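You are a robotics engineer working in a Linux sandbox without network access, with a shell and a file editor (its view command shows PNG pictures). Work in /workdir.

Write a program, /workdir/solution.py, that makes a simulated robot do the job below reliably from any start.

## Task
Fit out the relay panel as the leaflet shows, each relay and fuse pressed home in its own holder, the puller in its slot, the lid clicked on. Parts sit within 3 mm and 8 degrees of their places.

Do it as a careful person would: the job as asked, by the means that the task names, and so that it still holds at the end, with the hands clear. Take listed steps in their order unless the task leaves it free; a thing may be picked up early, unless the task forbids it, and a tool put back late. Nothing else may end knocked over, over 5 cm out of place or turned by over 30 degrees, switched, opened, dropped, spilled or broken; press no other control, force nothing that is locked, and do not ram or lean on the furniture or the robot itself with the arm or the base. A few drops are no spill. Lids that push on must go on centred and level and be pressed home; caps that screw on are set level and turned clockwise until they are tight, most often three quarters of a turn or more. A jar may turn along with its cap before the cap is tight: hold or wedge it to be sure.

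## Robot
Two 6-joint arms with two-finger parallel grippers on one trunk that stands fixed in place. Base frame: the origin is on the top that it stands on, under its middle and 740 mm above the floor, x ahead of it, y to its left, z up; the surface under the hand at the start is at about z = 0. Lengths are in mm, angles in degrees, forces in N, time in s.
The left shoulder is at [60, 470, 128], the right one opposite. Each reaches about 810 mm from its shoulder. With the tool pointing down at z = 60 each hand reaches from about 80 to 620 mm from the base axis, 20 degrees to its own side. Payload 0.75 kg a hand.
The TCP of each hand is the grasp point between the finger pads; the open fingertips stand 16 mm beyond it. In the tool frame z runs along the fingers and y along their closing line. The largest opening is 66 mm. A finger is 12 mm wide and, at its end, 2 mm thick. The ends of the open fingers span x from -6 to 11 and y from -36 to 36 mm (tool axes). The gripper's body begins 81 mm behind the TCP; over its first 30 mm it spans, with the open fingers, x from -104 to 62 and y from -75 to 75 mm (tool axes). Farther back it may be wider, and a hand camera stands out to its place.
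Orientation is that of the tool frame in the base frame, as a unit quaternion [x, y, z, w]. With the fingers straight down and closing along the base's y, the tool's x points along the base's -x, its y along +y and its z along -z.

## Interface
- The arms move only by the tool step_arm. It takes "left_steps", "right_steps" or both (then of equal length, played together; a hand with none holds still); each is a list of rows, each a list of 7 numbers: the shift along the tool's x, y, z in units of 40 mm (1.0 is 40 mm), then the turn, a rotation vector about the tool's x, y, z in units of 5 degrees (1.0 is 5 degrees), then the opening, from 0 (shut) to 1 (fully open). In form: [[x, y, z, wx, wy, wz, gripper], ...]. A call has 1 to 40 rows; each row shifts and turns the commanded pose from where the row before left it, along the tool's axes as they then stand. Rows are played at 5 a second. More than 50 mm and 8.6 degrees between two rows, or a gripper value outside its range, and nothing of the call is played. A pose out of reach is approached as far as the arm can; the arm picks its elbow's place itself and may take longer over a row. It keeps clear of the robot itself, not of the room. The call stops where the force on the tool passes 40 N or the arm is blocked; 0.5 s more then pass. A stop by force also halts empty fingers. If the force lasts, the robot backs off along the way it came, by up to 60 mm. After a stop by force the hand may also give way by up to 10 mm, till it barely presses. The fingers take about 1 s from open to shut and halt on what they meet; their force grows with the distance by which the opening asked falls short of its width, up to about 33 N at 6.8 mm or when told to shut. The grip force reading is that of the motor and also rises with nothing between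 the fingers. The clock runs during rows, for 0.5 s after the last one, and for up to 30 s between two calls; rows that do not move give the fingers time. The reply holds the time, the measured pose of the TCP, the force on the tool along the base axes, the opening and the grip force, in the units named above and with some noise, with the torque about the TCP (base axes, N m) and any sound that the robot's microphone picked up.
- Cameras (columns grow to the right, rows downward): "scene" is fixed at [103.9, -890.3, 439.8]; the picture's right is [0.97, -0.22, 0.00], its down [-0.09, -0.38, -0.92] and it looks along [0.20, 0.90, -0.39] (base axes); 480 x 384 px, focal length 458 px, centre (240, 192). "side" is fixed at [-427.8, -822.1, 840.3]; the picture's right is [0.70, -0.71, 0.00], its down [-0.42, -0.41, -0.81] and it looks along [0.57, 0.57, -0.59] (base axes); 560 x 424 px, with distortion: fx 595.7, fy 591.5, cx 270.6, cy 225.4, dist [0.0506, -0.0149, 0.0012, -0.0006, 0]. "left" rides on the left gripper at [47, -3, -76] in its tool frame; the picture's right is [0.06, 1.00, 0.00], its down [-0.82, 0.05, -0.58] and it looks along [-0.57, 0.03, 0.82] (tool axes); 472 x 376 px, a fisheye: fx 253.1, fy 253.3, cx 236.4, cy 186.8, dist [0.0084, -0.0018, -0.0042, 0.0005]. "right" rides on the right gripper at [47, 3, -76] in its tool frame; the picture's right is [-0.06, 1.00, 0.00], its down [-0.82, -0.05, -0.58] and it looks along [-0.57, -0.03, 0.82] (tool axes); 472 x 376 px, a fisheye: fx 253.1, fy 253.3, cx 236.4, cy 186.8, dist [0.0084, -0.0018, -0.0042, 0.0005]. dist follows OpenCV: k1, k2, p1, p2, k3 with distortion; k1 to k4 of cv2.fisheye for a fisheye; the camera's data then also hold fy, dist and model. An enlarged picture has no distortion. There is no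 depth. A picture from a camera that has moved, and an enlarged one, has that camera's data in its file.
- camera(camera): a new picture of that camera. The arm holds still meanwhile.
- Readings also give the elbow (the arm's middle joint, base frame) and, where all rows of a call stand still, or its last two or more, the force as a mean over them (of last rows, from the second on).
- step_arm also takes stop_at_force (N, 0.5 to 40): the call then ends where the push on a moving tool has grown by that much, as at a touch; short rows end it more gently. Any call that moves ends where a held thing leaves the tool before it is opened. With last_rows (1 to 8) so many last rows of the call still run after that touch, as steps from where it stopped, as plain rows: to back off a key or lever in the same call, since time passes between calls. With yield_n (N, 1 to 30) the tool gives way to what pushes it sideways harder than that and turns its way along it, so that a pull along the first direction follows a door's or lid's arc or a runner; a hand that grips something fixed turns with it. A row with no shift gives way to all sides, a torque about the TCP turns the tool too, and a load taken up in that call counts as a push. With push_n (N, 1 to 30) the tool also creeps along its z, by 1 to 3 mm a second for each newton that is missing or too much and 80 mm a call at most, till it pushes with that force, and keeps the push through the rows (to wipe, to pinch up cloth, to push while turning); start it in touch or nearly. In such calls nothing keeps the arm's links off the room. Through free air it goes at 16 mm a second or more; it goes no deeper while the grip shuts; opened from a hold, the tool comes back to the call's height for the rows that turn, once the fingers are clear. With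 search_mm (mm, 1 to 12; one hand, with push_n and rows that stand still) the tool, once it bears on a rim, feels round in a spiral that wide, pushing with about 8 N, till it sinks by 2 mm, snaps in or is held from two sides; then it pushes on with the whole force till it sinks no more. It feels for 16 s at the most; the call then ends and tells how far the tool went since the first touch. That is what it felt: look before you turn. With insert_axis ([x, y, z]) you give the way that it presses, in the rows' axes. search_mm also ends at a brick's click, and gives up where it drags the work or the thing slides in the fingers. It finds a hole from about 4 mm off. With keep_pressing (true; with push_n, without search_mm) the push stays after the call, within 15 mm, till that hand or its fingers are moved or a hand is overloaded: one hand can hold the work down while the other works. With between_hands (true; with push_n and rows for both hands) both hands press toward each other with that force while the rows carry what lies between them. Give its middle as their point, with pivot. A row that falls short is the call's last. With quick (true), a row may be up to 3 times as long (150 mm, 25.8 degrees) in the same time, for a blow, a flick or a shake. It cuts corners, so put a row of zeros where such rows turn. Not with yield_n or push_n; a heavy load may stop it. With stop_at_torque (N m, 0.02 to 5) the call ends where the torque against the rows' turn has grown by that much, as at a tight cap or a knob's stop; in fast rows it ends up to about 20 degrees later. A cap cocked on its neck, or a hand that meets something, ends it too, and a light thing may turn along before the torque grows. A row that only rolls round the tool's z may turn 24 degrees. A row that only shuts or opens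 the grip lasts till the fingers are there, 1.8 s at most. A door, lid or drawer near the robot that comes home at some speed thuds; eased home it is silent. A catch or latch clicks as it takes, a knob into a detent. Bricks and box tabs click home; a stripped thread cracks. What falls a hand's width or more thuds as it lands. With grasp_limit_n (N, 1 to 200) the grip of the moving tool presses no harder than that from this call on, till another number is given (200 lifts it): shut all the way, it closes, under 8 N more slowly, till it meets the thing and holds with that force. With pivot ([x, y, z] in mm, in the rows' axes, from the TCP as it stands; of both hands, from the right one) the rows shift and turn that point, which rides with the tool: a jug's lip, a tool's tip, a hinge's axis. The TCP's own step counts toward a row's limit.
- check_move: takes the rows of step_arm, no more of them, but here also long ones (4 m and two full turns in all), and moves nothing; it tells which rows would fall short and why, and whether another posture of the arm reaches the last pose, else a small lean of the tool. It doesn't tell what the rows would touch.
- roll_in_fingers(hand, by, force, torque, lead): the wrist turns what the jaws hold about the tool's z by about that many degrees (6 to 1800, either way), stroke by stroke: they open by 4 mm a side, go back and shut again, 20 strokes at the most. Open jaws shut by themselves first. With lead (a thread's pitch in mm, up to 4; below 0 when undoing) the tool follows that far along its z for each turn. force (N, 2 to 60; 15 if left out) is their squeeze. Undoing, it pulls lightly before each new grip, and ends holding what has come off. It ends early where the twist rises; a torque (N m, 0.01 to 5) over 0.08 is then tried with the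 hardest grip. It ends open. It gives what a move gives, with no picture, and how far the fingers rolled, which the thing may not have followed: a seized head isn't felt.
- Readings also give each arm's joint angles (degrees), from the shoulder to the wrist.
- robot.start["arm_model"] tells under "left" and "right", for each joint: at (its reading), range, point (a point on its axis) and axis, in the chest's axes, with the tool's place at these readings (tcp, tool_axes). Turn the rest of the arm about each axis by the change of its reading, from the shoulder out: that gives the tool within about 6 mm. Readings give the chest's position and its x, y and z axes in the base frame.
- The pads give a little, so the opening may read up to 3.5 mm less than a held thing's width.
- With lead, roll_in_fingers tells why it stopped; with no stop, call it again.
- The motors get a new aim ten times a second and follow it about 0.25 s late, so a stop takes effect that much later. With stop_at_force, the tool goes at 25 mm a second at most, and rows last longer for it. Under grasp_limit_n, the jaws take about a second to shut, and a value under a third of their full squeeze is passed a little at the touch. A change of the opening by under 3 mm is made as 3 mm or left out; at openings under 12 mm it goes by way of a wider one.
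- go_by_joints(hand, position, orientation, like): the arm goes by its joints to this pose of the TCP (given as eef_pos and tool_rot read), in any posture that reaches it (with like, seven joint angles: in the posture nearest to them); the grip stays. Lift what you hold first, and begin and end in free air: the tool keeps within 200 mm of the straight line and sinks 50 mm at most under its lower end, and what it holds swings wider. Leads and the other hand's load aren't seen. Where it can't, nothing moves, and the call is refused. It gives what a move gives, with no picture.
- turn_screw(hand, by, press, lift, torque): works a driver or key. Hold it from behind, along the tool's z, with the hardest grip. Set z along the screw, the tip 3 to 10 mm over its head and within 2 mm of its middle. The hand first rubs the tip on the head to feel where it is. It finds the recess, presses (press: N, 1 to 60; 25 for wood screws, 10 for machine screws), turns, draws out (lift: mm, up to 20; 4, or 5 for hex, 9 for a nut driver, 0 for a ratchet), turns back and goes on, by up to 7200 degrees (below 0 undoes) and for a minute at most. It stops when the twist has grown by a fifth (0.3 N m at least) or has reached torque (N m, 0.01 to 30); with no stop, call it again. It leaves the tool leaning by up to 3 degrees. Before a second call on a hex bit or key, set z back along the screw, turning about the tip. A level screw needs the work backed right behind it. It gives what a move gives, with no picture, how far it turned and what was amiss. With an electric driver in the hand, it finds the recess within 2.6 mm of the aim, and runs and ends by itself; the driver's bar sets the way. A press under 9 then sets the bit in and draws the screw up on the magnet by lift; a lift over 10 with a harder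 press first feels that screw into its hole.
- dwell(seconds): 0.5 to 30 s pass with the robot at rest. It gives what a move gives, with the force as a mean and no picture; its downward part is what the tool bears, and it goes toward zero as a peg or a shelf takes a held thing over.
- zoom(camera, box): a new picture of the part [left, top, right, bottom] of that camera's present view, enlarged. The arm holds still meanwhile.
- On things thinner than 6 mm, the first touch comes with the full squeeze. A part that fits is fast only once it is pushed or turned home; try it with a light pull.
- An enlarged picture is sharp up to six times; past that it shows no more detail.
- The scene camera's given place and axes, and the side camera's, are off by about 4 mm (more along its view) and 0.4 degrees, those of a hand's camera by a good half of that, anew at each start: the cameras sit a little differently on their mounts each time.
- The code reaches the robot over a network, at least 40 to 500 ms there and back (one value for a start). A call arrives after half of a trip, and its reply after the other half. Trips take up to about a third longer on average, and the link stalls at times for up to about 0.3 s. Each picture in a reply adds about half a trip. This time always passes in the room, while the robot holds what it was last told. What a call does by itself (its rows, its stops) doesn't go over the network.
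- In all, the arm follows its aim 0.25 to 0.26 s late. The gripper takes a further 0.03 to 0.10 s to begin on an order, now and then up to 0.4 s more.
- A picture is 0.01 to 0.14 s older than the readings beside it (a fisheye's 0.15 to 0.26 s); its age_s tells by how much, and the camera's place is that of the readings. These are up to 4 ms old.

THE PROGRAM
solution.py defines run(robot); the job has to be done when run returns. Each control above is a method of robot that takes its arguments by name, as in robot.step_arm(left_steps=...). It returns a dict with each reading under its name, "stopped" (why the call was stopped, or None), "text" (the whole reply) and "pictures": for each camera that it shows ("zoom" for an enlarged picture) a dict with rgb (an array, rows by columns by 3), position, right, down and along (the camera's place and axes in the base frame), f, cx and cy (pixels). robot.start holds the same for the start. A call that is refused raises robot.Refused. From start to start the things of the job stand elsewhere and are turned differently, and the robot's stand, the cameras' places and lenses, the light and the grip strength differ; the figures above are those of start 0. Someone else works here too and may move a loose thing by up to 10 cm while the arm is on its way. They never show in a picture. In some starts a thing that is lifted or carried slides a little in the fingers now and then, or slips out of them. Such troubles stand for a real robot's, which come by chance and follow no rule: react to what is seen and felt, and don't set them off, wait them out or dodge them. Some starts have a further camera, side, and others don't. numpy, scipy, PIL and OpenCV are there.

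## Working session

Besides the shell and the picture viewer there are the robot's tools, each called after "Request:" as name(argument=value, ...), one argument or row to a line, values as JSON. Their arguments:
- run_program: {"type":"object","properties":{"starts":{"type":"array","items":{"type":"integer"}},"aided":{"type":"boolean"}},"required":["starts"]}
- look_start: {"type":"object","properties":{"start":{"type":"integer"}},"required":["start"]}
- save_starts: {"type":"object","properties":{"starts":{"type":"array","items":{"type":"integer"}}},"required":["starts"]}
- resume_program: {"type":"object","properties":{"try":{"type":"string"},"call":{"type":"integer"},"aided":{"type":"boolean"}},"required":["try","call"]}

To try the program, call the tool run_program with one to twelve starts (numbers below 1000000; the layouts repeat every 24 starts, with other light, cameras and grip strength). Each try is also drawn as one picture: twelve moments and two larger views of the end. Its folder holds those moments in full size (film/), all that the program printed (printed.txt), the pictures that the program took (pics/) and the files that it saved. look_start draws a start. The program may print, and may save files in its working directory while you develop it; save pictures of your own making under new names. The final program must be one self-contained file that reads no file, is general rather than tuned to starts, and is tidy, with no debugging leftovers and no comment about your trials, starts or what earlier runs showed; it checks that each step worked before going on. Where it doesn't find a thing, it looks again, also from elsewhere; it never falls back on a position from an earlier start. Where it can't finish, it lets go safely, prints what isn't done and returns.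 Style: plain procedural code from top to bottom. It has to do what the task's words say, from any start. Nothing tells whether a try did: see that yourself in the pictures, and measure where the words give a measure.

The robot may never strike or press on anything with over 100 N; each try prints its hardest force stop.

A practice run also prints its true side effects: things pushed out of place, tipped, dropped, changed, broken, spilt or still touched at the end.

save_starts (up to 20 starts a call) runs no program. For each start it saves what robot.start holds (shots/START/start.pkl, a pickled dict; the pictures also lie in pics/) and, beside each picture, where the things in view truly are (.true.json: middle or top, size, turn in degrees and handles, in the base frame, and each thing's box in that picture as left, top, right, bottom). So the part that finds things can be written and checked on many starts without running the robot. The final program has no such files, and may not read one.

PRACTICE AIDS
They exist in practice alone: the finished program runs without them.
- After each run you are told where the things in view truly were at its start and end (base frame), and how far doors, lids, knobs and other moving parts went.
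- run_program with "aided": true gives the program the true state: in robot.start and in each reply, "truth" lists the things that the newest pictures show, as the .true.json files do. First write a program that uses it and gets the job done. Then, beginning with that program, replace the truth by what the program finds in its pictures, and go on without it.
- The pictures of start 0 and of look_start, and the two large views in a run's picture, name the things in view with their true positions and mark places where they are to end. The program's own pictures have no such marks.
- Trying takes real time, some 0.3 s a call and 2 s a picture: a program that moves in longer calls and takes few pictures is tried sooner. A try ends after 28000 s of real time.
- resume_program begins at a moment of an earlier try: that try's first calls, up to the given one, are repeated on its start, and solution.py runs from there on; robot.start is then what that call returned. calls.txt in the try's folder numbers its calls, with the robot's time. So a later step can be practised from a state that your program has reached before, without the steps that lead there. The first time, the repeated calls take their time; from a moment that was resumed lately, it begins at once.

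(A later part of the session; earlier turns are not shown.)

```bash
cd /workdir/dev; cat src/30_panel.py src/35_kinds.py src/50_survey.py
```

```text
# ---------------------------------------------------------------- the panel
# Panel frame: origin in the middle of its top, x away from the robot, y to the left.

PANEL_HEIGHT, COLLAR_HEIGHT = 34.0, 3.45
RIM = {"cube": (31.3, 31.3), "micro": (26.2, 18.6), "maxi": (12.2, 32.6), "mini": (22.2, 8.5), "puller": (11.6, 15.1)}
PRINT_X = {"cube": 17.3, "micro": 19.75, "maxi": -15.1, "mini": -55.2}

# name, kind, place on the panel, the label printed by it and that label's height and width
HOLDERS = [
    ("black relay", "cube", (38, 84), "FAN", (5.8, 14.9)),
    ("yellow relay", "cube", (38, 37), "GLOW", (5.6, 23.3)),
    ("grey relay", "cube", (38, -10), "PUMP", (5.8, 21.7)),
    ("small brown relay", "micro", (38, -51), "HORN", (4.6, 17.5)),
    ("small blue relay", "micro", (38, -88), "LAMP", (4.7, 17.9)),
    ("large blue fuse", "maxi", (-4, 82), "60 A", (5.6, 15.0)),
    ("large orange fuse", "maxi", (-4, 36), "40 A", (5.6, 14.9)),
    ("large red fuse", "maxi", (-4, -10), "50 A", (5.6, 14.9)),
    ("large green fuse", "maxi", (-4, -56), "30 A", (5.6, 14.9)),
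    ("small orange fuse", "mini", (-39, 92), "5", (5.4, 4.5)),
    ("small red fuse", "mini", (-39, 69), "10", (5.4, 7.4)),
    ("small blue fuse", "mini", (-39, 46), "15", (5.8, 7.8)),
    ("small yellow fuse", "mini", (-39, 23), "20", (5.4, 8.2)),
    ("small red fuse", "mini", (-39, 0), "10", (5.4, 7.4)),
    ("small green fuse", "mini", (-39, -23), "30", (5.2, 8.2)),
    ("small white fuse", "mini", (-39, -46), "25", (5.4, 8.2)),
    ("small blue fuse", "mini", (-39, -69), "15", (5.8, 7.8)),
    ("small purple fuse", "mini", (-39, -92), "3", (5.2, 4.5)),
    ("fuse puller", "puller", (-4, -94), "", None),
]
PANEL = {}


def mark_template(size, text, blur, cell):
    """What a holder's rim or a printed label looks like from above."""
    half = [int(np.ceil((s / 2 + (1.0 if text else 1.5)) / cell)) for s in size]
    X, Y = np.meshgrid(*[(np.arange(8 * n + 4) - 4 * n - 1.5) * cell / 4 for n in half], indexing="ij")
    if text:
        sheet = np.zeros((120, 420), np.uint8)
        cv2.putText(sheet, text, (20, 90), cv2.FONT_HERSHEY_SIMPLEX, 3, 255, 12, cv2.LINE_AA)
        x, y, w, h = cv2.boundingRect(sheet)
        image = sample(sheet, np.stack([x + w / 2 - 0.5 + Y * w / size[1], y + h / 2 - 0.5 + X * h / size[0]], -1)) / 255
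    else:
        image = np.abs(np.maximum(np.abs(X) - size[0] / 2, np.abs(Y) - size[1] / 2)) < 1.0
    image = cv2.resize(image.astype(np.float32), (2 * half[1] + 1, 2 * half[0] + 1), interpolation=cv2.INTER_AREA)
    return cv2.GaussianBlur(image, (0, 0), blur / cell, borderType=cv2.BORDER_CONSTANT)


def draw_panel():
    """Templates of the single marks, and a rough one of the whole top."""
    marks, whole = [], np.zeros((131, 221), np.float32)
    for index, (_, kind, (x, y), text, size) in enumerate(HOLDERS):
        found = [((x, y, COLLAR_HEIGHT), RIM[kind], "")]
        if text:
            found.append(((PRINT_X[kind], y + (0.0 if text[0] == "1" or kind in ("cube", "micro") else 0.2), 0), size, text))
        for place, extent, words in found:
            marks.append(dict(holder=index, place=np.array(place), text=words, image=mark_template(extent, words, 0.5, 0.25)))
            small = mark_template(extent, words, 0.8, 1.0) * (1.0 if words else 0.5)
            i, j = round(65 - place[0]) - small.shape[0] // 2, round(110 - place[1]) - small.shape[1] // 2
            whole[i:i + small.shape[0], j:j + small.shape[1]] += small
    PANEL.update(marks=marks, whole=whole - cv2.GaussianBlur(whole, (0, 0), 3), sights=[], filled={})


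def peak(scores):
    """The best score and its place, to a fraction of a cell, from the middle of the array."""
    _, best, _, (j, i) = cv2.minMaxLoc(scores)
    if not (0 < i < scores.shape[0] - 1 and 0 < j < scores.shape[1] - 1):
        return -1.0, np.zeros(2)
    fine = [0.5 * (a - b) / (a - 2 * best + b - 1e-9)
            for a, b in (scores[[i - 1, i + 1], j], scores[i, [j - 1, j + 1]])]
    return best, np.array([i, j]) + fine - (np.array(scores.shape) - 1) / 2


def plan_view(picture, image, to_camera, middle, shape, cell):
    """The image laid on a level plane: rows run along -x, columns along -y."""
    X, Y = np.meshgrid(*[-(np.arange(n) - (n - 1) / 2) * cell for n in shape], indexing="ij")
    return sample(image, project(picture, apply(to_camera, np.stack([X, Y, 0 * X], -1) + middle)))


def brightness(picture):
    return np.sqrt(picture["rgb"].mean(2, dtype=np.float32))


def rough_panel(picture, C, reach, turns, heights):
    """Corrects a camera pose in the panel's frame by matching the whole top."""
    grey, whole = brightness(picture), PANEL["whole"]
    best = (-np.inf, C)
    for height in heights:
        for turn in turns:
            tried = twist([0, 0, height, 0, 0, turn]) @ C
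            view = plan_view(picture, grey, inv(tried), (0, 0, 1), np.array(whole.shape) + 2 * reach, 1.0)
            view = np.clip(view - cv2.GaussianBlur(view, (0, 0), 3), -1, 1)
            score, place = peak(cv2.matchTemplate(view, whole, cv2.TM_CCORR))
            if score > best[0]:
                best = (score, shifted(tried, [*place, 0]))
    return best[1]


def fine_panel(picture, C, reaches=(6, 4, 2.5), spread=(25, 5), least=5):
    """Fits a camera pose in the panel's frame to the marks; gives it, how many agree, and its covariance."""
    grey, scale, first = brightness(picture), 253 / picture["f"], C
    for reach in reaches:
        to_camera, places, pixels = inv(C), [], []
        for mark in PANEL["marks"]:
            covered = not mark["text"] and mark["holder"] in PANEL["filled"]
            if covered or not inside(picture, project(picture, apply(to_camera, mark["place"])), 5):
                continue
            view = plan_view(picture, grey, to_camera, mark["place"], np.array(mark["image"].shape) + int(8 * reach), 0.25)
            score, place = peak(cv2.matchTemplate(view, mark["image"], cv2.TM_CCOEFF_NORMED))
            if score > (0.55 if mark["text"] else 0.35):
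                places.append(mark["place"])
                pixels.append(project(picture, apply(to_camera, mark["place"] - [*place * 0.25, 0])))
        if len(places) < least:
            return first, 0, None

        def misfit(v):
            seen = project(picture, apply(inv(twist(v) @ C), places))
            return np.r_[scale * (seen - pixels).ravel(), 0.25 * twist_of(twist(v) @ C @ inv(first)) / np.repeat(spread, 3)]

        fit = least_squares(misfit, np.zeros(6), loss="cauchy", f_scale=(reach / 3.2) ** 1.7, max_nfev=12)
        C = twist(fit.x) @ C
    agreed = int(np.sum(np.hypot(*fit.fun[:-6].reshape(-1, 2).T) < 0.6))
    return C, agreed, np.linalg.inv(fit.jac.T @ fit.jac + 1e-6 * np.eye(6)) * 0.25 ** 2


def sight_panel(picture, reach, turns=range(-6, 7, 2), least=12):
    """The camera's pose in the panel's frame, kept for the calibration; None if the panel doesn't show.
    Since the holders stand at even steps, a weak match is compared with those a step or two aside."""
    rough, fits = rough_panel(picture, inv(PANEL["pose"]) @ camera_of(picture), reach, turns, (-10, 0, 10)), []
    for aside in (0, 46, -46, 23, -23) if reach > 23 else (0,):
        fits.append(fine_panel(picture, shifted(rough, [0, aside, 0])))
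        if fits[-1][1] > 25:
            break
    C, agreed, covariance = max(fits, key=lambda fit: fit[1])
    if agreed < least:
        return None
    whiten = np.linalg.inv(np.linalg.cholesky(covariance + np.diag([0.15] * 3 + [0.05] * 3) ** 2))
    PANEL["sights"].append(dict(hand=picture["hand"], q=picture["q"], seen=inv(C), whiten=whiten))
    return C


def calibrate():
    """Fits both arms' errors and the panel's place and turn to all sightings."""
    def misfit(v):
        PANEL["pose"] = twist([v[0], v[1], PANEL_HEIGHT, 0, 0, v[2]])
        for hand, errors in zip(HANDS, v[3:].reshape(2, -1)):
            set_errors(hand, errors)
        off = [s["whiten"] @ twist_of(inv(PANEL["pose"]) @ camera_of(s) @ s["seen"]) for s in PANEL["sights"]]
        return np.r_[np.ravel(off), v[3:] / np.tile(ERROR_SPREAD, 2)]

    v = np.r_[twist_of(PANEL["pose"])[[0, 1, 5]], ARM[HANDS[0]]["errors"], ARM[HANDS[1]]["errors"]]
    for step in range(5):
        off = misfit(v)
        if step in (0, 2):
            slopes = np.array([(misfit(v + nudge) - off) / 0.01 for nudge in 0.01 * np.eye(len(v))])
        weight = 1 / np.hypot(1, off / 2.5) if step else 1.0
        v = v - np.linalg.solve(slopes * weight @ slopes.T, slopes @ (weight * off))
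    return misfit(v)

# ---------------------------------------------------------------- the parts
# Part frame: origin under the middle of the body, z from the blades to the head, x along the blades' width.
# The lid's body is its handle, and its shell hangs where the others have blades.
#   blades  their width, how far their middles stand from the axis in x and in y, and their length
#   blob    the radius of the part's patch on the map
#   hold    the height at which the pads take it; axes: those of its axes that may lie between them
#   seat    the height of its origin over the panel's top when it is home
#   way     how far it sinks from the first touch; short: how much of that is left to the fingertips
#   held    how much of the way may be left when it is let go
#   aim     how well it is centred before it is lowered
#   probe   the force that may bear on it before it is known to have entered; push: the force after that

KINDS = {
    "cube": dict(body=(28, 28, 25), round=1.2, blades=(6.6, 7.2, 7.1, 10.2), blob=13.0, hold=12.0, axes=(0, 1),
                 seat=0, way=10.2, short=2.0, held=5.6, aim=0.6, probe=10, push=30),
    "micro": dict(body=(23, 15.5, 25), round=1.4, blades=(6.3, 5, 2.8, 10.2), blob=11.0, hold=12.0, axes=(0, 1),
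                  seat=0, way=10.2, short=2.0, held=5.6, aim=0.6, probe=10, push=30),
    "maxi": dict(body=(29.2, 8.9, 21.6), round=0.6, blades=(8.2, 8.2, 0, 12.8), blob=11.5, hold=12.0, axes=(0,),
                 seat=0, way=12.8, short=2.5, held=7.0, aim=0.6, probe=10, push=30),
    "mini": dict(body=(19.1, 5.0, 12.3), round=0.5, blades=(5.3, 4.65, 0, 6.6), blob=6.5, hold=7.5, axes=(0,),
                 seat=0, way=6.6, short=2.8, held=3.6, aim=0.55, probe=14, push=26),
    "puller": dict(body=(12, 8, 36), round=0.5, blades=(0, 0, 0, 0), blob=6.0, hold=25.0, axes=(0, 1),
                   seat=-12, way=15.45, short=0.3, held=2.5, aim=0.7, probe=8, push=10),
    "lid": dict(body=(60, 11.6, 23), round=1.0, blades=(0, 116, 67.6, 36), blob=20.0, hold=12.0, axes=(1,),
                seat=30, way=6.0, short=-1.0, held=3.3, aim=0.9, probe=10, push=30),
}
HUES = {"red": (0, 9), "orange": (15, 11), "brown": (13, 7), "yellow": (40, 12), "green": (124, 35),
        "blue": (233, 18), "purple": (272, 20), "wood": (26, 9)}
PAD = np.array([3.2, 0, 12.5])


def lattice(xs, ys, zs):
    return np.stack(np.meshgrid(xs, ys, zs, indexing="ij"), -1).reshape(-1, 3).astype(float)


def colour_of(name):
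    return {"fuse puller": "white", "lid": "red"}.get(name) or name.split()[-2]


def blade_block(kind):
    width, x, y, length = KINDS[kind]["blades"]
    return x + width / 2, y + 0.4, length


def body_corners(kind):
    w, t, body = KINDS[kind]["body"]
    return lattice([-w / 2, w / 2], [-t / 2, t / 2], [0, body])


def part_points(kind):
    (w, t, body), (x, y, length) = KINDS[kind]["body"], blade_block(kind)
    xs, ys = [np.linspace(-half, half, int(half / 12) + 2) for half in (x, y)]
    return np.concatenate([lattice([-w / 2, 0, w / 2], [-t / 2, t / 2], [0, body]), lattice(xs, ys, [-length, 0])])


def middle_of(kind, T):
    return apply(T, UP * KINDS[kind]["body"][2] / 2)


def holder_pose(index, half_turns=0):
    """The pose of a part that is home; no index means the lid."""
    kind, place = ("lid", (0, 0)) if index is None else HOLDERS[index][1:3]
    turn = np.pi * (half_turns + 0.5 * (kind not in ("micro", "mini")))
    return PANEL["pose"] @ pose(rz(turn), [*place, KINDS[kind]["seat"]])


# ---------------------------------------------------------------- the map of the table
# Every wide picture is laid on the table's plane in units of the table's own colour. Their median
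# shows each thing's footprint, free of glare, shadows and what stands in the way.

MAP_LOW, MAP_SHAPE, CELL = np.array([-60.0, -600.0]), (400, 600), 2.0
GRID = lattice(*[MAP_LOW[k] + CELL * np.arange(MAP_SHAPE[k]) for k in (0, 1)], [0]).reshape(*MAP_SHAPE, 3)
MAP = {}


def cells_of(points):
    return tuple(np.clip(np.int32((points[..., :2] - MAP_LOW) / CELL + 0.5), 0, np.array(MAP_SHAPE) - 1).T)


def under(boxes, points=GRID, grow=0.0):
    """The height of the boxes over points of the table; zero where there is none."""
    height = np.zeros(np.shape(points)[:-1])
    for frame, half in boxes:
        covered = np.all(np.abs(apply(inv(frame), points))[..., :2] < half[:2] + grow, -1)
        height = np.maximum(height, covered * (frame[2, 3] + half[2]))
    return height


def lid_boxes():
    """The loose lid's handle and shell, once they are found."""
    return [b for part in PARTS if part["kind"] == "lid" and part["pose"] is not None for b in part_boxes(part)]


def floor_at(points):
    return np.maximum(under(ROOM["plate"] + ROOM["panel"] + ROOM["racks"], points), under(lid_boxes()[1:], points, -3))


def finger_mask(picture, opening, grow=3):
    """The pixels that the hand's own fingers cover."""
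    to_camera = inv(camera_of(picture)) @ tool_at(picture["hand"], picture["q"])
    mask = np.zeros(picture["rgb"].shape[:2], np.uint8)
    levels = np.unique(FINGER[:, 2])
    for side in (1, -1):
        for low, high in zip(levels, levels[1:]):
            slab = FINGER[(FINGER[:, 2] >= low) & (FINGER[:, 2] <= high)]
            seen = apply(to_camera, (slab + [0, opening / 2, 0]) * [1, side, 1])
            if picture.get("model") == "fisheye" or seen[:, 2].min() > 5:
                cv2.fillConvexPoly(mask, cv2.convexHull(project(picture, seen).astype(np.int32)), 1)
    return cv2.dilate(mask, np.ones((2 * grow + 1, 2 * grow + 1), np.uint8)) > 0


def table_tint(pictures):
    """The colour cast of the bare table in a camera's pictures."""
    colours = np.concatenate([p["rgb"][::6, ::6].reshape(-1, 3) for p in pictures]).astype(np.float32)
    light = colours.mean(1)
    pale = (light > 0.7 * np.percentile(light, 80)) & (colours.max(1) < 245) & (np.ptp(colours, axis=1) < 0.45 * light)
    return np.median(colours[pale] / light[pale, None], 0)


def unburnt(picture):
    """The picture as floats, with the table's cast given back to what is overexposed to white."""
    rgb, tint = picture["rgb"].astype(np.float32), ARM[picture["hand"]]["tint"]
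    neutral = (rgb / tint).max(2, keepdims=True) * tint
    return np.where((rgb > 250) & np.all(rgb > 0.92 * np.minimum(neutral, 255), 2, keepdims=True), neutral, rgb)


def table_shade(image, usable, size, tint):
    """The bare table's colour at each pixel of an image, shadows included."""
    light = image.mean(2)
    level = np.percentile(light[usable], 80)
    bare = usable & (np.ptp(image / tint, axis=2) < 0.16 * light) & (light > 0.4 * level)
    weight = cv2.GaussianBlur(np.float32(bare), (0, 0), size) + 1e-3
    filled = np.where(bare, light, (cv2.GaussianBlur(np.float32(light * bare), (0, 0), size) + 1e-3 * level) / weight)
    return cv2.medianBlur(np.uint8(filled / 1.25), 4 * int(size / 1.5) + 1)[..., None] * 1.25 * tint + 1.0


def lay_out(picture, ground):
    """A wide picture on the map: its colours against the table's, and how much each cell counts."""
    C = camera_of(picture)
    seen = apply(inv(C), ground)
    pixels = project(picture, seen)
    hidden = sample(np.uint8(finger_mask(picture, picture["opening"], 6)), pixels) > 0
    distance = np.linalg.norm(seen, axis=2)
    steep = (C[2, 3] - ground[..., 2]) / distance
    usable = inside(picture, pixels, 3) & ~hidden & (seen[..., 2] > 0.45 * distance) & (steep > 0.5)
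    for hand in HANDS:
        usable &= np.hypot(*(ground - shoulder(hand)).transpose(2, 0, 1)[:2]) > 70
    image = sample(unburnt(picture), pixels)
    if usable.sum() < 500:
        return np.zeros((*MAP_SHAPE, 4), np.float32), np.zeros(MAP_SHAPE, np.float32)
    colours = np.float32(image / table_shade(image, usable, 14, ARM[picture["hand"]]["tint"]))
    edges = np.abs(ndimage.gaussian_laplace(np.log(image.mean(2) + 10), 1.0))
    edges = cv2.GaussianBlur(np.minimum(edges / 0.03, 1), (0, 0), 2)
    return np.dstack([colours, edges]), np.float32(usable * steep ** 4 * (300 / distance))


def draw_map(pictures):
    ground = GRID + (floor_at(GRID)[..., None] + 4) * UP
    colours, weights = map(np.array, zip(*[lay_out(picture, ground) for picture in pictures]))
    total = weights.sum(0)
    result = np.ones((*MAP_SHAPE, 4), np.float32)
    for k in range(4):
        order = np.argsort(colours[..., k], 0)
        middle = (np.cumsum(np.take_along_axis(weights, order, 0), 0) >= total / 2).argmax(0)
        result[..., k] = np.take_along_axis(colours[..., k], np.take_along_axis(order, middle[None], 0), 0)[0]
    result[total == 0] = (1, 1, 1, 0)
    MAP.update(colours=result[..., :3], edges=result[..., 3], heights=ground[..., 2] - 4,
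               wrong=[(name, place, 0.45) for name, place, _ in MAP.get("wrong", [])])


def match_rectangle(scores, size, turns, allowed, filled):
    """The score and the frame of the best place for a rectangle, be it filled or a mere outline."""
    reach = int(np.hypot(*size) / 2 / CELL) + 5
    points = lattice(*[CELL * np.arange(-reach, reach + 1)] * 2, [0]).reshape(2 * reach + 1, -1, 3)
    best = (-np.inf, None)
    for turn in np.radians(turns):
        out = (np.abs(points @ rz(turn))[..., :2] - np.array(size) / 2).max(-1)
        kernel = np.exp(-(out / 2.5) ** 2) if not filled else -out * np.exp(-(out / 5) ** 2)
        found = cv2.filter2D(np.float32(scores), -1, np.float32(kernel / kernel[kernel > 0].sum()), borderType=cv2.BORDER_CONSTANT)
        _, score, _, (j, i) = cv2.minMaxLoc(found, np.uint8(allowed))
        if score > best[0]:
            best = (score, pose(rz(turn), GRID[i, j]))
    return best


def dark_lines():
    light = MAP["colours"].mean(2)
    return np.clip(cv2.morphologyEx(light, cv2.MORPH_BLACKHAT, np.ones((7, 7), np.uint8)), 0, 0.2) * (light > 0.4) / 0.2


def find_leaflet():
    """Puts the leaflet into the room; tells whether its foot showed."""
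    ahead = apply(inv(PANEL["pose"]), GRID)[..., 0]
    score, frame = match_rectangle(dark_lines(), (0, 416), np.arange(-25, 25.1, 0.5), (ahead > 120) & (ahead < 300), False)
    MAP["leaflet"] = frame
    ROOM["leaflet"] = [box(frame @ pose(ry(np.radians(22)), 0), (-4, -216, -70), (170, 216, 320))]
    return score > 0.25


def find_racks():
    """Puts the two racks into the room; tells whether they showed."""
    wood, aside, racks = likeness(MAP["colours"], "wood"), apply(inv(PANEL["pose"]), GRID)[..., 1], []
    for side, size in ((-1, (92, 227)), (1, (84, 201))):
        turn = turn_of(match_rectangle(wood, size, np.arange(-90, 90, 3), side * aside > 60, True)[1])[2]
        score, frame = match_rectangle(wood, size, turn + np.arange(-2, 2.1, 0.5), side * aside > 60, True)
        if score < 0.25:
            return False
        racks.append(box(frame, (-size[0] / 2, -size[1] / 2, 0), (size[0] / 2, size[1] / 2, 17)))
    ROOM["racks"] = racks
    return True


def spot_lid(lid):
    """Gives the lid the pose in which its outline shows on the map."""
    taken = under([box(MAP["leaflet"], (-5, -215, 0), (400, 215, 1))] + ROOM["racks"] + ROOM["plate"], grow=3) > 0
    room = cv2.distanceTransform(np.uint8(~taken), cv2.DIST_L2, 3) * CELL
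    allowed = (room > 55) & (GRID[..., 0] > 100) & (np.abs(GRID[..., 1]) < 540)
    score, frame = match_rectangle(dark_lines() * ~taken, (230, 134), np.arange(0, 180, 1.5), allowed, False)
    if score > 0.25:
        set_pose(lid, shifted(frame, UP * blade_block("lid")[2]))


def spot_puller(puller):
    """Expects the puller upright in a corner of the left rack: the near inner one, and every third time the opposite one."""
    puller["guesses"] = puller.get("guesses", 0) + 1
    frame = ROOM["racks"][1][0] @ pose(rz(np.pi * (puller["guesses"] % 3 == 0)), 0)
    set_pose(puller, pose(frame[:3, :3] @ rz(np.pi / 2), apply(frame, [-22, -76, 0]) * [1, 1, 0] + 4 * UP))


def set_pose(part, T):
    part.update(pose=T, place=None if T is None else middle_of(part["kind"], T))


def open_ground():
    """Where loose parts can show on the map."""
    x, y, _ = GRID.transpose(2, 0, 1)
    behind, aside, _ = apply(inv(MAP["leaflet"]), GRID).transpose(2, 0, 1)
    free = (under(ROOM["glands"], grow=1) + under(ROOM["seated"], grow=5) + under(lid_boxes()[:1], grow=14) == 0)
    free &= under(lid_boxes()[1:], grow=-3) < MAP["heights"] + 10
    free &= (behind < -5) | (np.abs(aside) > 220 + 0.3 * behind)
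    free &= (np.abs(y) < 560) & (x > -35) & (x < PANEL["pose"][0, 3] + 385) & (np.hypot(np.maximum(x, 0), y) > 58)
    return free & (np.minimum(*[from_foot(hand, GRID) for hand in HANDS]) > 2) & ((x > 60) | (np.abs(y) < 358))


def map_likeness(colour):
    """How much each cell of the map looks like a part of that colour, and not like what it lies on.
    Since glare can wash a colour out, any thing on the bare table looks a little like every part."""
    colours = MAP["colours"]
    on_panel, on_plate, on_rack = [under(ROOM[name], grow=by) > 0 for name, by in (("panel", 7), ("plate", 3), ("racks", 3))]
    (hue, saturation), light = hue_of(colours), colours.max(-1)
    if colour in HUES:
        alike = likeness(colours, colour) * ~(on_rack & (np.abs(hue - 26) < 12))
        alike *= {"brown": ramp(light, 1.0, 0.8), "orange": ramp(light, 0.6, 0.85)}.get(colour, 1)
    else:
        alike = {"black": ramp(light, 0.7, 0.35) * ~on_panel,
                 "white": (0.4 * ramp(light, 0.75, 0.9) + 0.6 * ramp(light, 0.95, 1.1)) * (under(ROOM["bolts"], grow=2) == 0),
                 "grey": ramp(light - 0.2 * on_plate, 0.2, 0.4) * (0.4 + 0.6 * ramp(light, 1.0, 0.9))}[colour]
        alike = alike * np.maximum(ramp(saturation, 0.6, 0.4), ramp(light, 0.25, 0.17))
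    if colour == "blue":
        excess = colours[..., 2] - colours[..., 0]
        alike *= np.where(on_plate, ramp(excess / np.percentile(excess[on_plate & ~on_panel], 70), 1.3, 1.9), 1)
    edges = cv2.morphologyEx(MAP["edges"], cv2.MORPH_CLOSE, np.ones((9, 9), np.uint8))
    solid = ramp(edges, 0.25, 0.55) if colour in HUES else ramp(edges, 0.4, 0.75)
    by_lid, by_fixtures = under(lid_boxes(), grow=12) > 0, under(ROOM["plate"] + ROOM["racks"] + ROOM["glands"], grow=9) > 0
    solid *= np.where(by_lid, {"black": 0.5, "grey": 0.3, "white": 0.3}.get(colour, 0.7), 1)
    if colour == "white":
        solid *= np.where(under(ROOM["plate"] + ROOM["racks"], grow=16) > 0, 0.4, 1)
    loose = solid * np.maximum(alike, 0.28 * ~(by_lid | by_fixtures))
    return np.where(on_plate | on_rack, alike * np.where(on_panel, 0.35, 0.7), loose)


def spot_parts():
    """Gives each part that has no place yet the spot of the map that looks most like it, the clear cases first."""
    free, r, likenesses = open_ground(), np.hypot(*np.mgrid[-16:17, -16:17]) * CELL, {}
    for least in (np.inf, 0.4, 0.12):
        for part in sorted(PARTS, key=lambda p: (p["colour"] not in HUES, -KINDS[p["kind"]]["blob"])):
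            radius, colour = KINDS[part["kind"]]["blob"], part["colour"]
            if part["place"] is None and part["kind"] != "lid" and least < np.inf:
                if colour not in likenesses:
                    likenesses[colour] = map_likeness(colour)
                disc, ring = r <= radius, np.abs(r - 1.5 * radius - 10) < 3
                scores = cv2.filter2D(np.float32(likenesses[colour] * free), -1, np.float32(disc / disc.sum() - ring / ring.sum()))
                for _, place, trust in [spot for spot in MAP["wrong"] if spot[0] == part["name"]]:
                    scores[np.linalg.norm((GRID - place)[..., :2], axis=2) < 20] *= trust
                i, j = np.unravel_index(cv2.GaussianBlur(scores, (0, 0), 1.5).argmax(), MAP_SHAPE)
                if scores[i, j] > least:
                    part["place"] = GRID[i, j] + UP * (floor_at(GRID[i, j]) + KINDS[part["kind"]]["body"][1] / 2)
                    part["score"] = scores[i, j]  # dev
            if part["place"] is not None and part["kind"] != "lid":
                free &= np.linalg.norm((GRID - part["place"])[..., :2], axis=2) > radius + 12


def wipe(part):
    """Takes a part that has been picked up off the map."""
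    gone = np.linalg.norm((GRID - part["place"])[..., :2], axis=2) < KINDS[part["kind"]]["blob"] + 14
    MAP["colours"][gone], MAP["edges"][gone] = 1.0, 0.0
```

```bash
cd /workdir/dev; cat src/55_fit.py src/60_look.py
```

```text
# ---------------------------------------------------------------- fitting a part's edges to pictures

OUTLINES = {}
PULLER_BLOCKS = [((0, 0, 10), (12, 8, 20)), ((4.7, 0, 28), (2.6, 8, 16)), ((-4.7, 0, 28), (2.6, 8, 16))]
MERIT = np.array([1, 0.25, 0.5, 0.25])


def outline(kind):
    """The part's edges in short pieces: middle, direction, length, the two faces that meet there."""
    if kind not in OUTLINES:
        size = KINDS[kind]
        axes, pieces = np.eye(3), []
        for middle, extent in PULLER_BLOCKS if kind == "puller" else [(UP * size["body"][2] / 2, size["body"])]:
            half = np.array(extent) / 2 - size["round"]
            for k in range(3):
                count = int(np.clip(half[k] / 3, 1, 4))
                length = max(2 * half[k] - 1, 1.2) / count
                for a, b in ((1, 1), (1, -1), (-1, 1), (-1, -1)):
                    first, second = a * axes[k - 1], b * axes[k - 2]
                    for along in (np.arange(count) - (count - 1) / 2) * length:
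                        place = middle + (first + second) * half + along * axes[k]
                        if kind != "puller" or not (abs(place[2] - 20) < 1 and abs(place[0]) > 3):
                            pieces.append((place, axes[k], length, first, second, False))
        width, x, y, length = size["blades"]
        for root in np.unique(lattice([-x, x], [-y, y], [0]), axis=0) if width else []:
            pieces.append((root - length * UP, axes[0], width - 2.5, -UP, -UP, True))
            for side in (axes[0], -axes[0]):
                for depth in (0.27, 0.65):
                    pieces.append((root + side * width / 2 - depth * length * UP, UP, 0.38 * length, side, side, True))
        OUTLINES[kind] = [np.array(column) for column in zip(*pieces)]
    return OUTLINES[kind]


def hue_of(colours):
    """Hue (degrees) and saturation in linear light, where glare and shade leave the hue alone."""
    light = np.maximum(colours, 1e-3) ** 2.2
    a, b = light[..., 0] - (light[..., 1] + light[..., 2]) / 2, (light[..., 1] - light[..., 2]) * 0.866
    return np.degrees(np.arctan2(b, a)), np.hypot(a, b) / light.max(-1)


def ramp(values, zero, one):
    return np.clip((values - zero) / (one - zero), 0, 1)


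def likeness(colours, colour):
    """How much colours, given against the table's, look like the named one."""
    hue, saturation = hue_of(colours)
    light = colours.max(-1)
    if colour == "black":
        return ramp(light, 0.6, 0.35) * np.maximum(ramp(saturation, 0.6, 0.4), ramp(light, 0.2, 0.12))
    if colour == "grey":
        return ramp(light, 0.97, 0.85) * ramp(light, 0.2, 0.3) * ramp(saturation, 0.4, 0.25)
    if colour == "white":
        return ramp(colours.min(-1), 1.0, 1.08) * ramp(saturation, 0.4, 0.25)
    middle, spread = HUES[colour]
    return ramp(np.abs((hue - middle + 180) % 360 - 180), 1.3 * spread, 0.8 * spread) * ramp(saturation, 0.15, 0.4)


def prepared(picture, colour, on_table=True):
    """A picture made ready for edge fitting: log colours, likeness to the part's colour, and where it is free."""
    rgb = unburnt(picture)
    free = ~finger_mask(picture, picture["opening"], 4)
    tint = ARM[picture["hand"]]["tint"]
    if on_table:
        small = cv2.resize(rgb, None, fx=0.25, fy=0.25, interpolation=cv2.INTER_AREA)
        usable = cv2.resize(np.uint8(free), small.shape[1::-1], interpolation=cv2.INTER_NEAREST) > 0
        shade = cv2.resize(np.float32(table_shade(small, usable, 24, tint)), rgb.shape[1::-1])
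    else:
        shade = 150 * tint
    colours = np.float32(cv2.GaussianBlur(rgb, (0, 0), 1.5) / shade)
    alike = likeness(colours, colour) * (on_table or colour in HUES)
    return dict(picture=picture, camera=camera_of(picture), free=np.float32(free), colours=colours,
                faint=0.05 if on_table and colour == "white" else 0.12,
                image=np.float32(np.dstack([np.log(cv2.GaussianBlur(rgb, (0, 0), 0.7) + 20), alike])))


def seen_edges(kind, eye):
    """The pieces of edge that show from a point in the part's frame, with their outward direction."""
    middle, along, length, first, second, blade = outline(kind)
    ray = eye - middle
    ray /= np.linalg.norm(ray, axis=1)[:, None]
    out = np.cross(along, ray)
    across = np.linalg.norm(out, axis=1)
    out *= (np.sign(np.sum(out * (first + second), 1) + 1e-9) / (across + 1e-9))[:, None]
    facing = np.stack([np.sum(first * ray, 1), np.sum(second * ray, 1)])
    rim = (facing.max(0) > 0) & (facing.min(0) <= 0) & ~blade
    crease = (facing.min(0) > 0.12) & ~blade
    radius = KINDS[kind]["round"]
    middle = middle + radius * (rim[:, None] * out + crease[:, None] * (first + second) * 0.707)
    half = np.array(KINDS[kind]["body"]) / 2 + 0.3
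    enter = (np.array([-half, half])[:, None] + UP * (half[2] - 0.3) - middle) / (ray + 1e-9)
    covered = (enter.min(0).max(1) < enter.max(0).min(1)) & (enter.max(0).min(1) > 0)
    shown = (rim | crease | (blade & ~covered)) & (across > 0.3)
    return middle[shown], along[shown], length[shown] * across[shown], out[shown], rim[shown], blade[shown]


def behind_fingers(points, eye, opening):
    """Which points, given in a tool's frame, that tool's fingers hide from the eye."""
    lengths = np.linalg.norm(eye - points, axis=1, keepdims=True)
    rays = (eye - points) / lengths
    steps = np.clip(np.sum((-20 * UP - points) * rays, 1, keepdims=True) + np.arange(-60, 60, 1.5), 0, lengths - 15)
    x, y, z = (points[:, None] + rays[:, None] * steps[..., None]).transpose(2, 0, 1)
    back, out = 16 - z, np.abs(y) - opening / 2
    return ((back > -1) & (x > -2.8 - 0.38 * back) & (x < 9.2 + 0.21 * back)
            & (out > 0.05 * back - 0.2) & (out < 3 + 0.35 * back)).any(1)


def search_edges(view, kind, T, reach):
    """Looks across each piece of edge for the step in the picture; gives how far off it is and how clear."""
    to_camera = inv(view["camera"]) @ T
    middle, along, length, out, rim, blade = seen_edges(kind, inv(to_camera)[:3, 3])
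    centre, beside, onward = project(view["picture"], apply(to_camera, [middle, middle + 0.5 * out, middle + 0.5 * along]))
    step = max(reach / 10, 0.1)
    offsets = np.arange(-14, 15) * step
    spots = centre[:, None] + 2 * (onward - centre)[:, None] * (length[:, None] * np.linspace(-0.4, 0.4, 6))[..., None]
    pixels = spots[:, :, None] + 2 * (beside - centre)[:, None, None] * offsets[:, None]
    profile = sample(view["image"], pixels.reshape(-1, 29, 2)).reshape(-1, 6, 29, 4).mean(1)
    free = (sample(view["free"], spots) * inside(view["picture"], spots, 3)).min(1) > 0.5
    if "holder" in view:
        to_tool = inv(view["holder"])
        free &= ~behind_fingers(apply(to_tool @ T, middle), apply(to_tool, view["camera"][:3, 3]), view["opening"])
    change = (profile[:, 5:26] + profile[:, 6:27] - profile[:, 3:24] - profile[:, 2:23])[..., :3] / 2
    strength = np.linalg.norm(change, axis=2)
    strength = np.maximum(strength - np.median(strength, axis=1, keepdims=True), 0)
    clear = strength / (strength + view["faint"])
    summed = np.cumsum(np.pad(profile[..., 3], ((0, 0), (1, 0))), 1)
    falls = (summed[:, 4:25] - summed[:, :21] - summed[:, 9:30] + summed[:, 5:26]) / 4
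    merit = (clear * (1 + np.where(rim[:, None], 1.0, 0.0) * falls) + 0.05 * strength) * (1 - 0.4 * np.linspace(-1, 1, 21) ** 2)
    best = np.clip(merit.argmax(1), 1, 19)
    low, top, high = np.take_along_axis(strength, best[:, None] + [-1, 0, 1], 1).T
    offset = (best - 10 + np.clip(0.5 * (high - low) / np.maximum(2 * top - low - high, 1e-6), -0.5, 0.5)) * step
    pick = np.arange(len(best)), best
    return dict(middle=middle, out=out, offset=offset, length=length * free, clear=clear[pick], falls=falls[pick],
                rim=rim, blade=blade, alike=profile[:, :6, 3].mean(1))


def fit_part(views, kind, T, reaches, prior=None, blades=True):
    """Moves the part's pose onto the edges. prior: a pose, and its spread in the part's axes (mm, degrees)."""
    centre = shifted(np.eye(4), UP * KINDS[kind]["body"][2] / 2)
    anchor, spread = prior or (T, [8, 8, 8, 15, 15, 15])
    for reach in reaches:
        found = [search_edges(view, kind, T, reach) for view in views]
        e = {key: np.concatenate([f[key] for f in found]) for key in found[0]}
        rows = np.c_[e["out"], np.radians(np.cross(e["middle"] - centre[:3, 3], e["out"]))]
        trust = np.where(e["rim"], 1.0, np.where(e["blade"], 0.5 * blades, 0.25)) * e["clear"] ** 2 * e["length"] / 6
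        strayed = inv(anchor @ centre) @ T @ centre
        strayed, stiff = np.r_[strayed[:3, 3], turn_of(strayed)], 1 / np.array(spread, float) ** 2
        scale, move = 0.1 + 0.2 * reach, np.zeros(6)
        for _ in range(4):
            weight = trust / (scale ** 2 + (rows @ move - e["offset"]) ** 2)
            move = np.linalg.solve(rows.T * weight @ rows + np.diag(stiff), rows.T @ (weight * e["offset"]) - stiff * strayed)
        T = T @ centre @ twist(move) @ inv(centre)
    return T


def judge(views, kind, T):
    """Shares of the outline, the inner edges and the blades that lie on steps, and of the body that has its colour."""
    found = [search_edges(view, kind, T, 1.2) for view in views]
    e = {key: np.concatenate([f[key] for f in found]) for key in found[0]}
    hit = e["clear"] * np.exp(-(e["offset"] / 0.6) ** 2)

    def share(values, which):
        return float(np.sum((values * e["length"])[which]) / (np.sum(e["length"][which]) + 5))

    return np.array([share(hit, e["rim"]), share(hit, ~e["rim"] & ~e["blade"]), share(hit, e["blade"]), share(e["alike"], e["rim"])])


def lying(kind, x, y, floor, heading, on_edge=False):
    """The pose of a part on its side: x, y of the body's middle, heading from the blades to the head."""
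    w, t, body = KINDS[kind]["body"]
    R = rz(np.radians(heading)) @ np.array([[0, 0, 1], [1, 0, 0], [0, 1, 0.0]]) @ rz(np.pi / 2 * on_edge)
    return pose(R, np.array([x, y, floor + (w if on_edge else t) / 2]) - R[:, 2] * body / 2)


def same_box(kind, T):
    """All the poses that put a body of about this shape in the same place."""
    size, centre = np.array(KINDS[kind]["body"]), shifted(np.eye(4), UP * KINDS[kind]["body"][2] / 2)
    poses = []
    for R in Rotation.create_group("O").as_matrix().round():
        if np.abs(np.abs(R) @ size - size).max() < 3.5 and R[:, 0].sum() > 0:
            poses.append(T @ centre @ pose(R, 0) @ inv(centre))
    return poses


def locate(views, kind, place, floor=0.0, thorough=False):
    """The pose of a part near a place, and how well it agrees with the pictures."""
    def merit(T):
        return judge(views, kind, T) @ MERIT

    flat = [8, 8, 8, 4, 15, 4] if len(views) > 1 else [8, 1, 8, 1, 15, 1]
    starts = [(lying(kind, *place[:2], floor, heading), flat) for heading in range(0, 90 if kind == "cube" else 180, 22)]
    if thorough:
        chance = np.random.default_rng(0)
        centre = shifted(np.eye(4), UP * KINDS[kind]["body"][2] / 2)
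        for count in range(60):
            T = lying(kind, *place[:2], floor + 3, chance.uniform(0, 360), kind != "cube" and count % 6 == 0)
            if count % 6 == 1:
                T = pose(rz(chance.uniform(0, np.pi)), [*place[:2], floor])
            tilt = 25 if kind == "cube" else 14
            starts.append((T @ centre @ twist(chance.normal(0, [5, 2, 5, tilt, 0, tilt])) @ inv(centre), [8, 8, 8, 15, 15, 15]))
    bodies = []
    for T, spread in starts:
        for reach in (8, 6, 4, 3, 2):
            T = fit_part(views, kind, T, [reach], (T, spread), blades=False)
        bodies.append((judge(views, kind, T) @ [1, 0.25, 0, 0.25], len(bodies), T))
    poses, tried = [], []
    for _, _, T in sorted(bodies, reverse=True)[:5]:
        corners = apply(T, body_corners(kind))
        if all(np.linalg.norm(corners[:, None] - other, axis=2).min(1).max() > 3 for other in tried):
            tried.append(corners)
            poses += [fit_part(views, kind, turned, (2.5, 1.5, 1, 1)) for turned in same_box(kind, T)]
    merits = [merit(T) for T in poses]
    best = int(np.argmax(merits))
    rivals = [m for m, T in zip(merits, poses) if np.abs(T[:3, 0] @ poses[best][:3, 0]) < 0.8 or T[:3, 2] @ poses[best][:3, 2] < 0.8]
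    return poses[best], merits[best], merits[best] - max(rivals)


def recentred(views, kind, place):
    """The middle of the patch of the part's colour that lies nearest to a place."""
    patch = lattice(*[np.arange(-30, 31.0)] * 2, [0]).reshape(61, 61, 3) + place
    alike = np.prod([sample(v["image"][..., 3], project(v["picture"], apply(inv(v["camera"]), patch))) + 0.05 for v in views], 0)
    alike = np.maximum(alike ** (1 / len(views)) - 0.2, 0)
    for _ in range(6):
        weight = alike * (np.linalg.norm(patch - place, axis=2) < KINDS[kind]["blob"] + 7)
        place = (np.tensordot(weight, patch, 2) + 20 * place) / (weight.sum() + 20)
    return place


def body_colour(views, kind, T):
    """The colour of the part's best lit face, against the table's, in the view with the least glare."""
    size, colours = np.array(KINDS[kind]["body"]), []
    axis = int(np.abs(T[2, :3]).argmax())
    face = lattice(*[[np.sign(T[2, k]) * 0.5] if k == axis else np.linspace(-0.35, 0.35, 7) for k in range(3)])
    for view in views:
        pixels = project(view["picture"], apply(inv(view["camera"]) @ T, (face + UP / 2) * size))
        colours.append(np.median(sample(view["colours"], pixels[None])[0], 0))
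    return min(colours, key=np.min)


def body_hue(views, kind, T):
    """The hue of the part's vivid pixels that aren't overexposed; None if there are too few."""
    hues = []
    for view in views:
        corners = project(view["picture"], apply(inv(view["camera"]) @ T, body_corners(kind)))
        mask = cv2.fillConvexPoly(np.zeros_like(view["free"]), cv2.convexHull(corners.astype(np.int32)), 1) * view["free"]
        unclipped = cv2.dilate(view["picture"]["rgb"].max(2), np.ones((3, 3), np.uint8)) < 250
        hue, saturation = hue_of(view["colours"][(mask > 0) & unclipped])
        hues += list(np.exp(1j * np.radians(hue[saturation > 0.6])))
    return np.degrees(np.angle(np.mean(hues))) if len(hues) > 30 else None


# ---------------------------------------------------------------- looking

# yaw, tilt, distance and sideways aim of the views from which an arm learns its errors
PANEL_VIEWS = ((90, 20, 260, 30), (90, 50, 260, 30), (90, 35, 180, -30), (135, 30, 210, 30), (180, 10, 200, 40),
               (20, 35, 190, 50), (-10, 10, 230, 50), (-90, -15, 230, 50), (-110, -30, 280, 30))
TABLE_VIEWS = ((120, 110), (130, 300), (300, 480), (330, 270), (470, 130), (540, 380))


def view_table(hand, spots):
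    pictures = []
    for x, y in spots:
        if go_to_view(hand, np.array([x, y * SIDE[hand], 0.0]), 320) is not None:
            pictures.append(photo(hand))
    return pictures


def get_bearings():
    """Finds the panel, learns each arm's errors from it and maps the table; tells whether all that worked."""
    PANEL["pose"] = pose(np.eye(3), [295, 0, PANEL_HEIGHT])
    furnish()
    ROOM.update(racks=[], seated=[], unseen=[box(np.eye(4), (-100, -700, 0), (800, 700, 62))],
                leaflet=[box(pose(ry(np.radians(20)), [438, 0, 0]), (0, -430, -50), (250, 190, 310))])
    pictures = []
    for hand in HANDS:
        own, side = [], SIDE[hand]
        for yaw, tilt, distance, aside in PANEL_VIEWS:
            T = viewing(apply(PANEL["pose"], [0, aside * side, 0]), tool_turn(side * yaw, tilt), distance, (-0.57, 0, 0.82))
            if not travel(hand, T, rest=2, margin=15):
                continue
            own.append(photo(hand))
            first = not PANEL["sights"]
            seen = sight_panel(own[-1], 150, range(-18, 19, 3), 21) if first else sight_panel(own[-1], 40)
            if seen is not None:
                if first:
                    x, y, _, _, _, turn = twist_of(camera_of(own[-1]) @ inv(seen))
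                    PANEL["pose"] = twist([x, y, PANEL_HEIGHT, 0, 0, turn])
                calibrate()
        if sum(sight["hand"] == hand for sight in PANEL["sights"]) < 3:
            return False
        wide = view_table(hand, TABLE_VIEWS)
        for picture in wide:
            sight_panel(picture, 20, least=15)
        calibrate()
        ARM[hand]["tint"] = table_tint(own + wide)
        pictures += own + wide
    say("sights", len(PANEL["sights"]), calibrate().std(), PANEL["pose"][:3, 3])  # dev
    furnish()
    draw_map(pictures)
    if not (find_leaflet() and find_racks()):
        return False
    del ROOM["unseen"]
    spot_all()
    return True


def spot_all():
    for part in PARTS:
        set_pose(part, part["pose"])
        if part["kind"] == "lid":
            spot_lid(part)
        elif part["kind"] == "puller" and part["pose"] is None and not part.get("taken"):
            spot_puller(part)
    spot_parts()
    keep("map", map=np.uint8(np.clip(MAP["colours"] * 190, 0, 255)), st=state())  # dev


def survey():
    """Maps the table anew."""
    say("SURVEY")  # dev
    pictures = [picture for hand in HANDS for picture in view_table(hand, ((300, 40), (190, 20)) + TABLE_VIEWS)]
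    if pictures:
        draw_map(pictures)
        find_racks()
        spot_all()


def colour_seen(views, kind, T):
    """Of the colours that such parts have, the one that this part shows."""
    colour = body_colour(views, kind, T)
    hue, saturation = hue_of(colour)
    names = sorted({colour_of(name) for name, its_kind, *_ in HOLDERS if its_kind == kind})
    if kind == "cube" and (saturation < 0.4 or colour.max() < 0.3):
        return "black" if colour.max() < 0.38 else "grey"
    if kind == "puller" or (kind == "mini" and saturation < 0.45):
        return "white"
    telling, hue = {"red": -4, "orange": 12, "yellow": 46}, body_hue(views, kind, T) or hue
    return min((name for name in names if name in HUES), key=lambda name: abs((hue - telling.get(name, HUES[name][0]) + 180) % 360 - 180))


def is_level(T):
    return np.abs(T[2, :3]).max() > 0.9998


def levelled(views, part, T):
    """The pose made level, unless the part leans on something."""
    kind, middle = part["kind"], middle_of(part["kind"], T)
    if abs(T[2, 2]) > 0.8:
        return T
    on_edge = abs(T[2, 0]) > 0.7
    level = lying(kind, *middle[:2], floor_at(middle), np.degrees(np.arctan2(T[1, 2], T[0, 2])), on_edge)
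    level = fit_part(views, kind, level, (2, 1.5, 1), (level, [0.3, 3, 3, 5, 0.1, 0.1] if on_edge else [3, 0.3, 3, 0.1, 5, 0.1]))
    propped = distances(apply(level, part_points(kind)), obstacles(part)).min() < 3
    return T if propped and (judge(views, kind, T) - judge(views, kind, level)) @ MERIT > 0.06 else level


def refit_upright(pictures, part):
    """The pose of the lid or the puller where it is thought to stand; None if it doesn't."""
    kind, views = part["kind"], [prepared(picture, part["colour"]) for picture in pictures]
    poses = []
    for shift in lattice([-5, 0, 5], [-5, 0, 5], [0]):
        start = shifted(part["pose"], shift)
        poses.append(fit_part(views, kind, start, (5, 4, 3, 2, 1.5, 1, 0.7), (start, [8, 8, 0.5, 0.1, 0.1, 5])))
    merits = [judge(views, kind, T) @ MERIT for T in poses]
    say("upright", kind, max(merits), twist_of(inv(part["pose"]) @ poses[int(np.argmax(merits))]))  # dev
    return poses[int(np.argmax(merits))] if max(merits) > (0.5 if kind == "lid" else 0.36) else None


def recognise(pictures, part, thorough):
    """The kind, colour and pose of what lies at a part's place; None if nothing fits."""
    if part["kind"] in ("lid", "puller") and part["pose"] is not None and part["pose"][2, 2] > 0.9:
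        T = refit_upright(pictures, part)
        return None if T is None else (part["kind"], part["colour"], T)
    colour, floor = part["colour"], float(floor_at(part["place"]))
    for _ in range(2):
        views, fits = [prepared(picture, colour) for picture in pictures], []
        for kind in sorted({part["kind"], "cube", "micro", "maxi", "mini"}, key=lambda k: (k != part["kind"], k)):
            place = recentred(views, kind, np.r_[part["place"][:2], floor + KINDS[kind]["body"][1] / 2])
            fits.append((*locate(views, kind, place, floor, thorough and kind == part["kind"]), kind))
            if fits[0][1] > 1.0:
                break
        T, merit, lead, kind = max(fits, key=lambda fit: fit[1] + 0.25 * (fit[3] == "puller"))
        supposed, colour = colour, colour_seen(views, kind, T)
        if colour == supposed:
            break
    say("see", kind, colour, merit, lead, middle_of(kind, T))  # dev
    if merit + 0.25 * (kind == "puller") < (0.85 if thorough else 0.98) or lead < (0.02 if thorough else 0.07):
        return None
    return kind, colour, levelled(views, dict(part, kind=kind) if kind != part["kind"] else part, T)


def look_at(part):
    """Looks closely at a part's place; notes and gives the part that lies there, which may be another."""
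    place, pictures, rays, found = part["place"], [], [], None
    for count in range(3):
        slant = 35 if part["kind"] in ("lid", "puller") else 25 * min(count, 1)
        for hand in sorted(HANDS, key=lambda h: -SIDE[h] * place[1]):
            ray = go_to_view(hand, place, 205, rays, slant)
            if ray is not None:
                rays.append(ray)
                pictures.append(photo(hand, place, 110 if part["kind"] == "lid" else 90))
                break
        if count and pictures:
            found = recognise(pictures, part, count == 2)
            if found:
                break
    keep("look", pics=pictures, found=found, part=dict(part))  # dev
    if found and any(box_distance(apply(inv(frame), middle_of(found[0], found[2])), half) < 3.5 for frame, half in ROOM["seated"]):
        found = None
    twins = [other for other in PARTS if found and (other["kind"], other["colour"]) == found[:2]]
    set_pose(part, None)
    seen = min(twins, key=lambda other: (other is not part, other["pose"] is not None), default=None)
    if seen:
        middle = middle_of(found[0], found[2])
        for other in PARTS:
            if other["place"] is not None and np.linalg.norm((other["place"] - middle)[:2]) < 12:
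                set_pose(other, None)
        set_pose(seen, found[2])
    if part["pose"] is None:
        MAP["wrong"].append((part["name"], place, 0.0))
    spot_parts()
    return seen


def suspects(name):
    """The parts whose places are worth a look: those of that name, then those that may have been mixed up with one."""
    for _ in range(2):
        spotted = [part for part in PARTS if part["name"] == name and part["place"] is not None]
        if spotted:
            yield max(spotted, key=lambda part: (part.get("taken", False), part["pose"] is not None))
    alike = cv2.GaussianBlur(np.float32(map_likeness(colour_of(name))), (0, 0), 3)
    unsure = [part for part in PARTS if part["place"] is not None and part["pose"] is None]
    for part in sorted(unsure, key=lambda part: -alike[cells_of(part["place"])])[:4]:
        if part["place"] is not None:
            yield part


def find(name):
    """A loose part of that name with its pose freshly measured; None if there is none to be seen."""
    for turn in range(3):
        if turn:
            survey()
        for part in suspects(name):
            was_there = part["pose"] is not None
            seen = look_at(part)
            if seen and seen["name"] == name:
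                return seen
            if was_there and not turn:
                break
    return None
```

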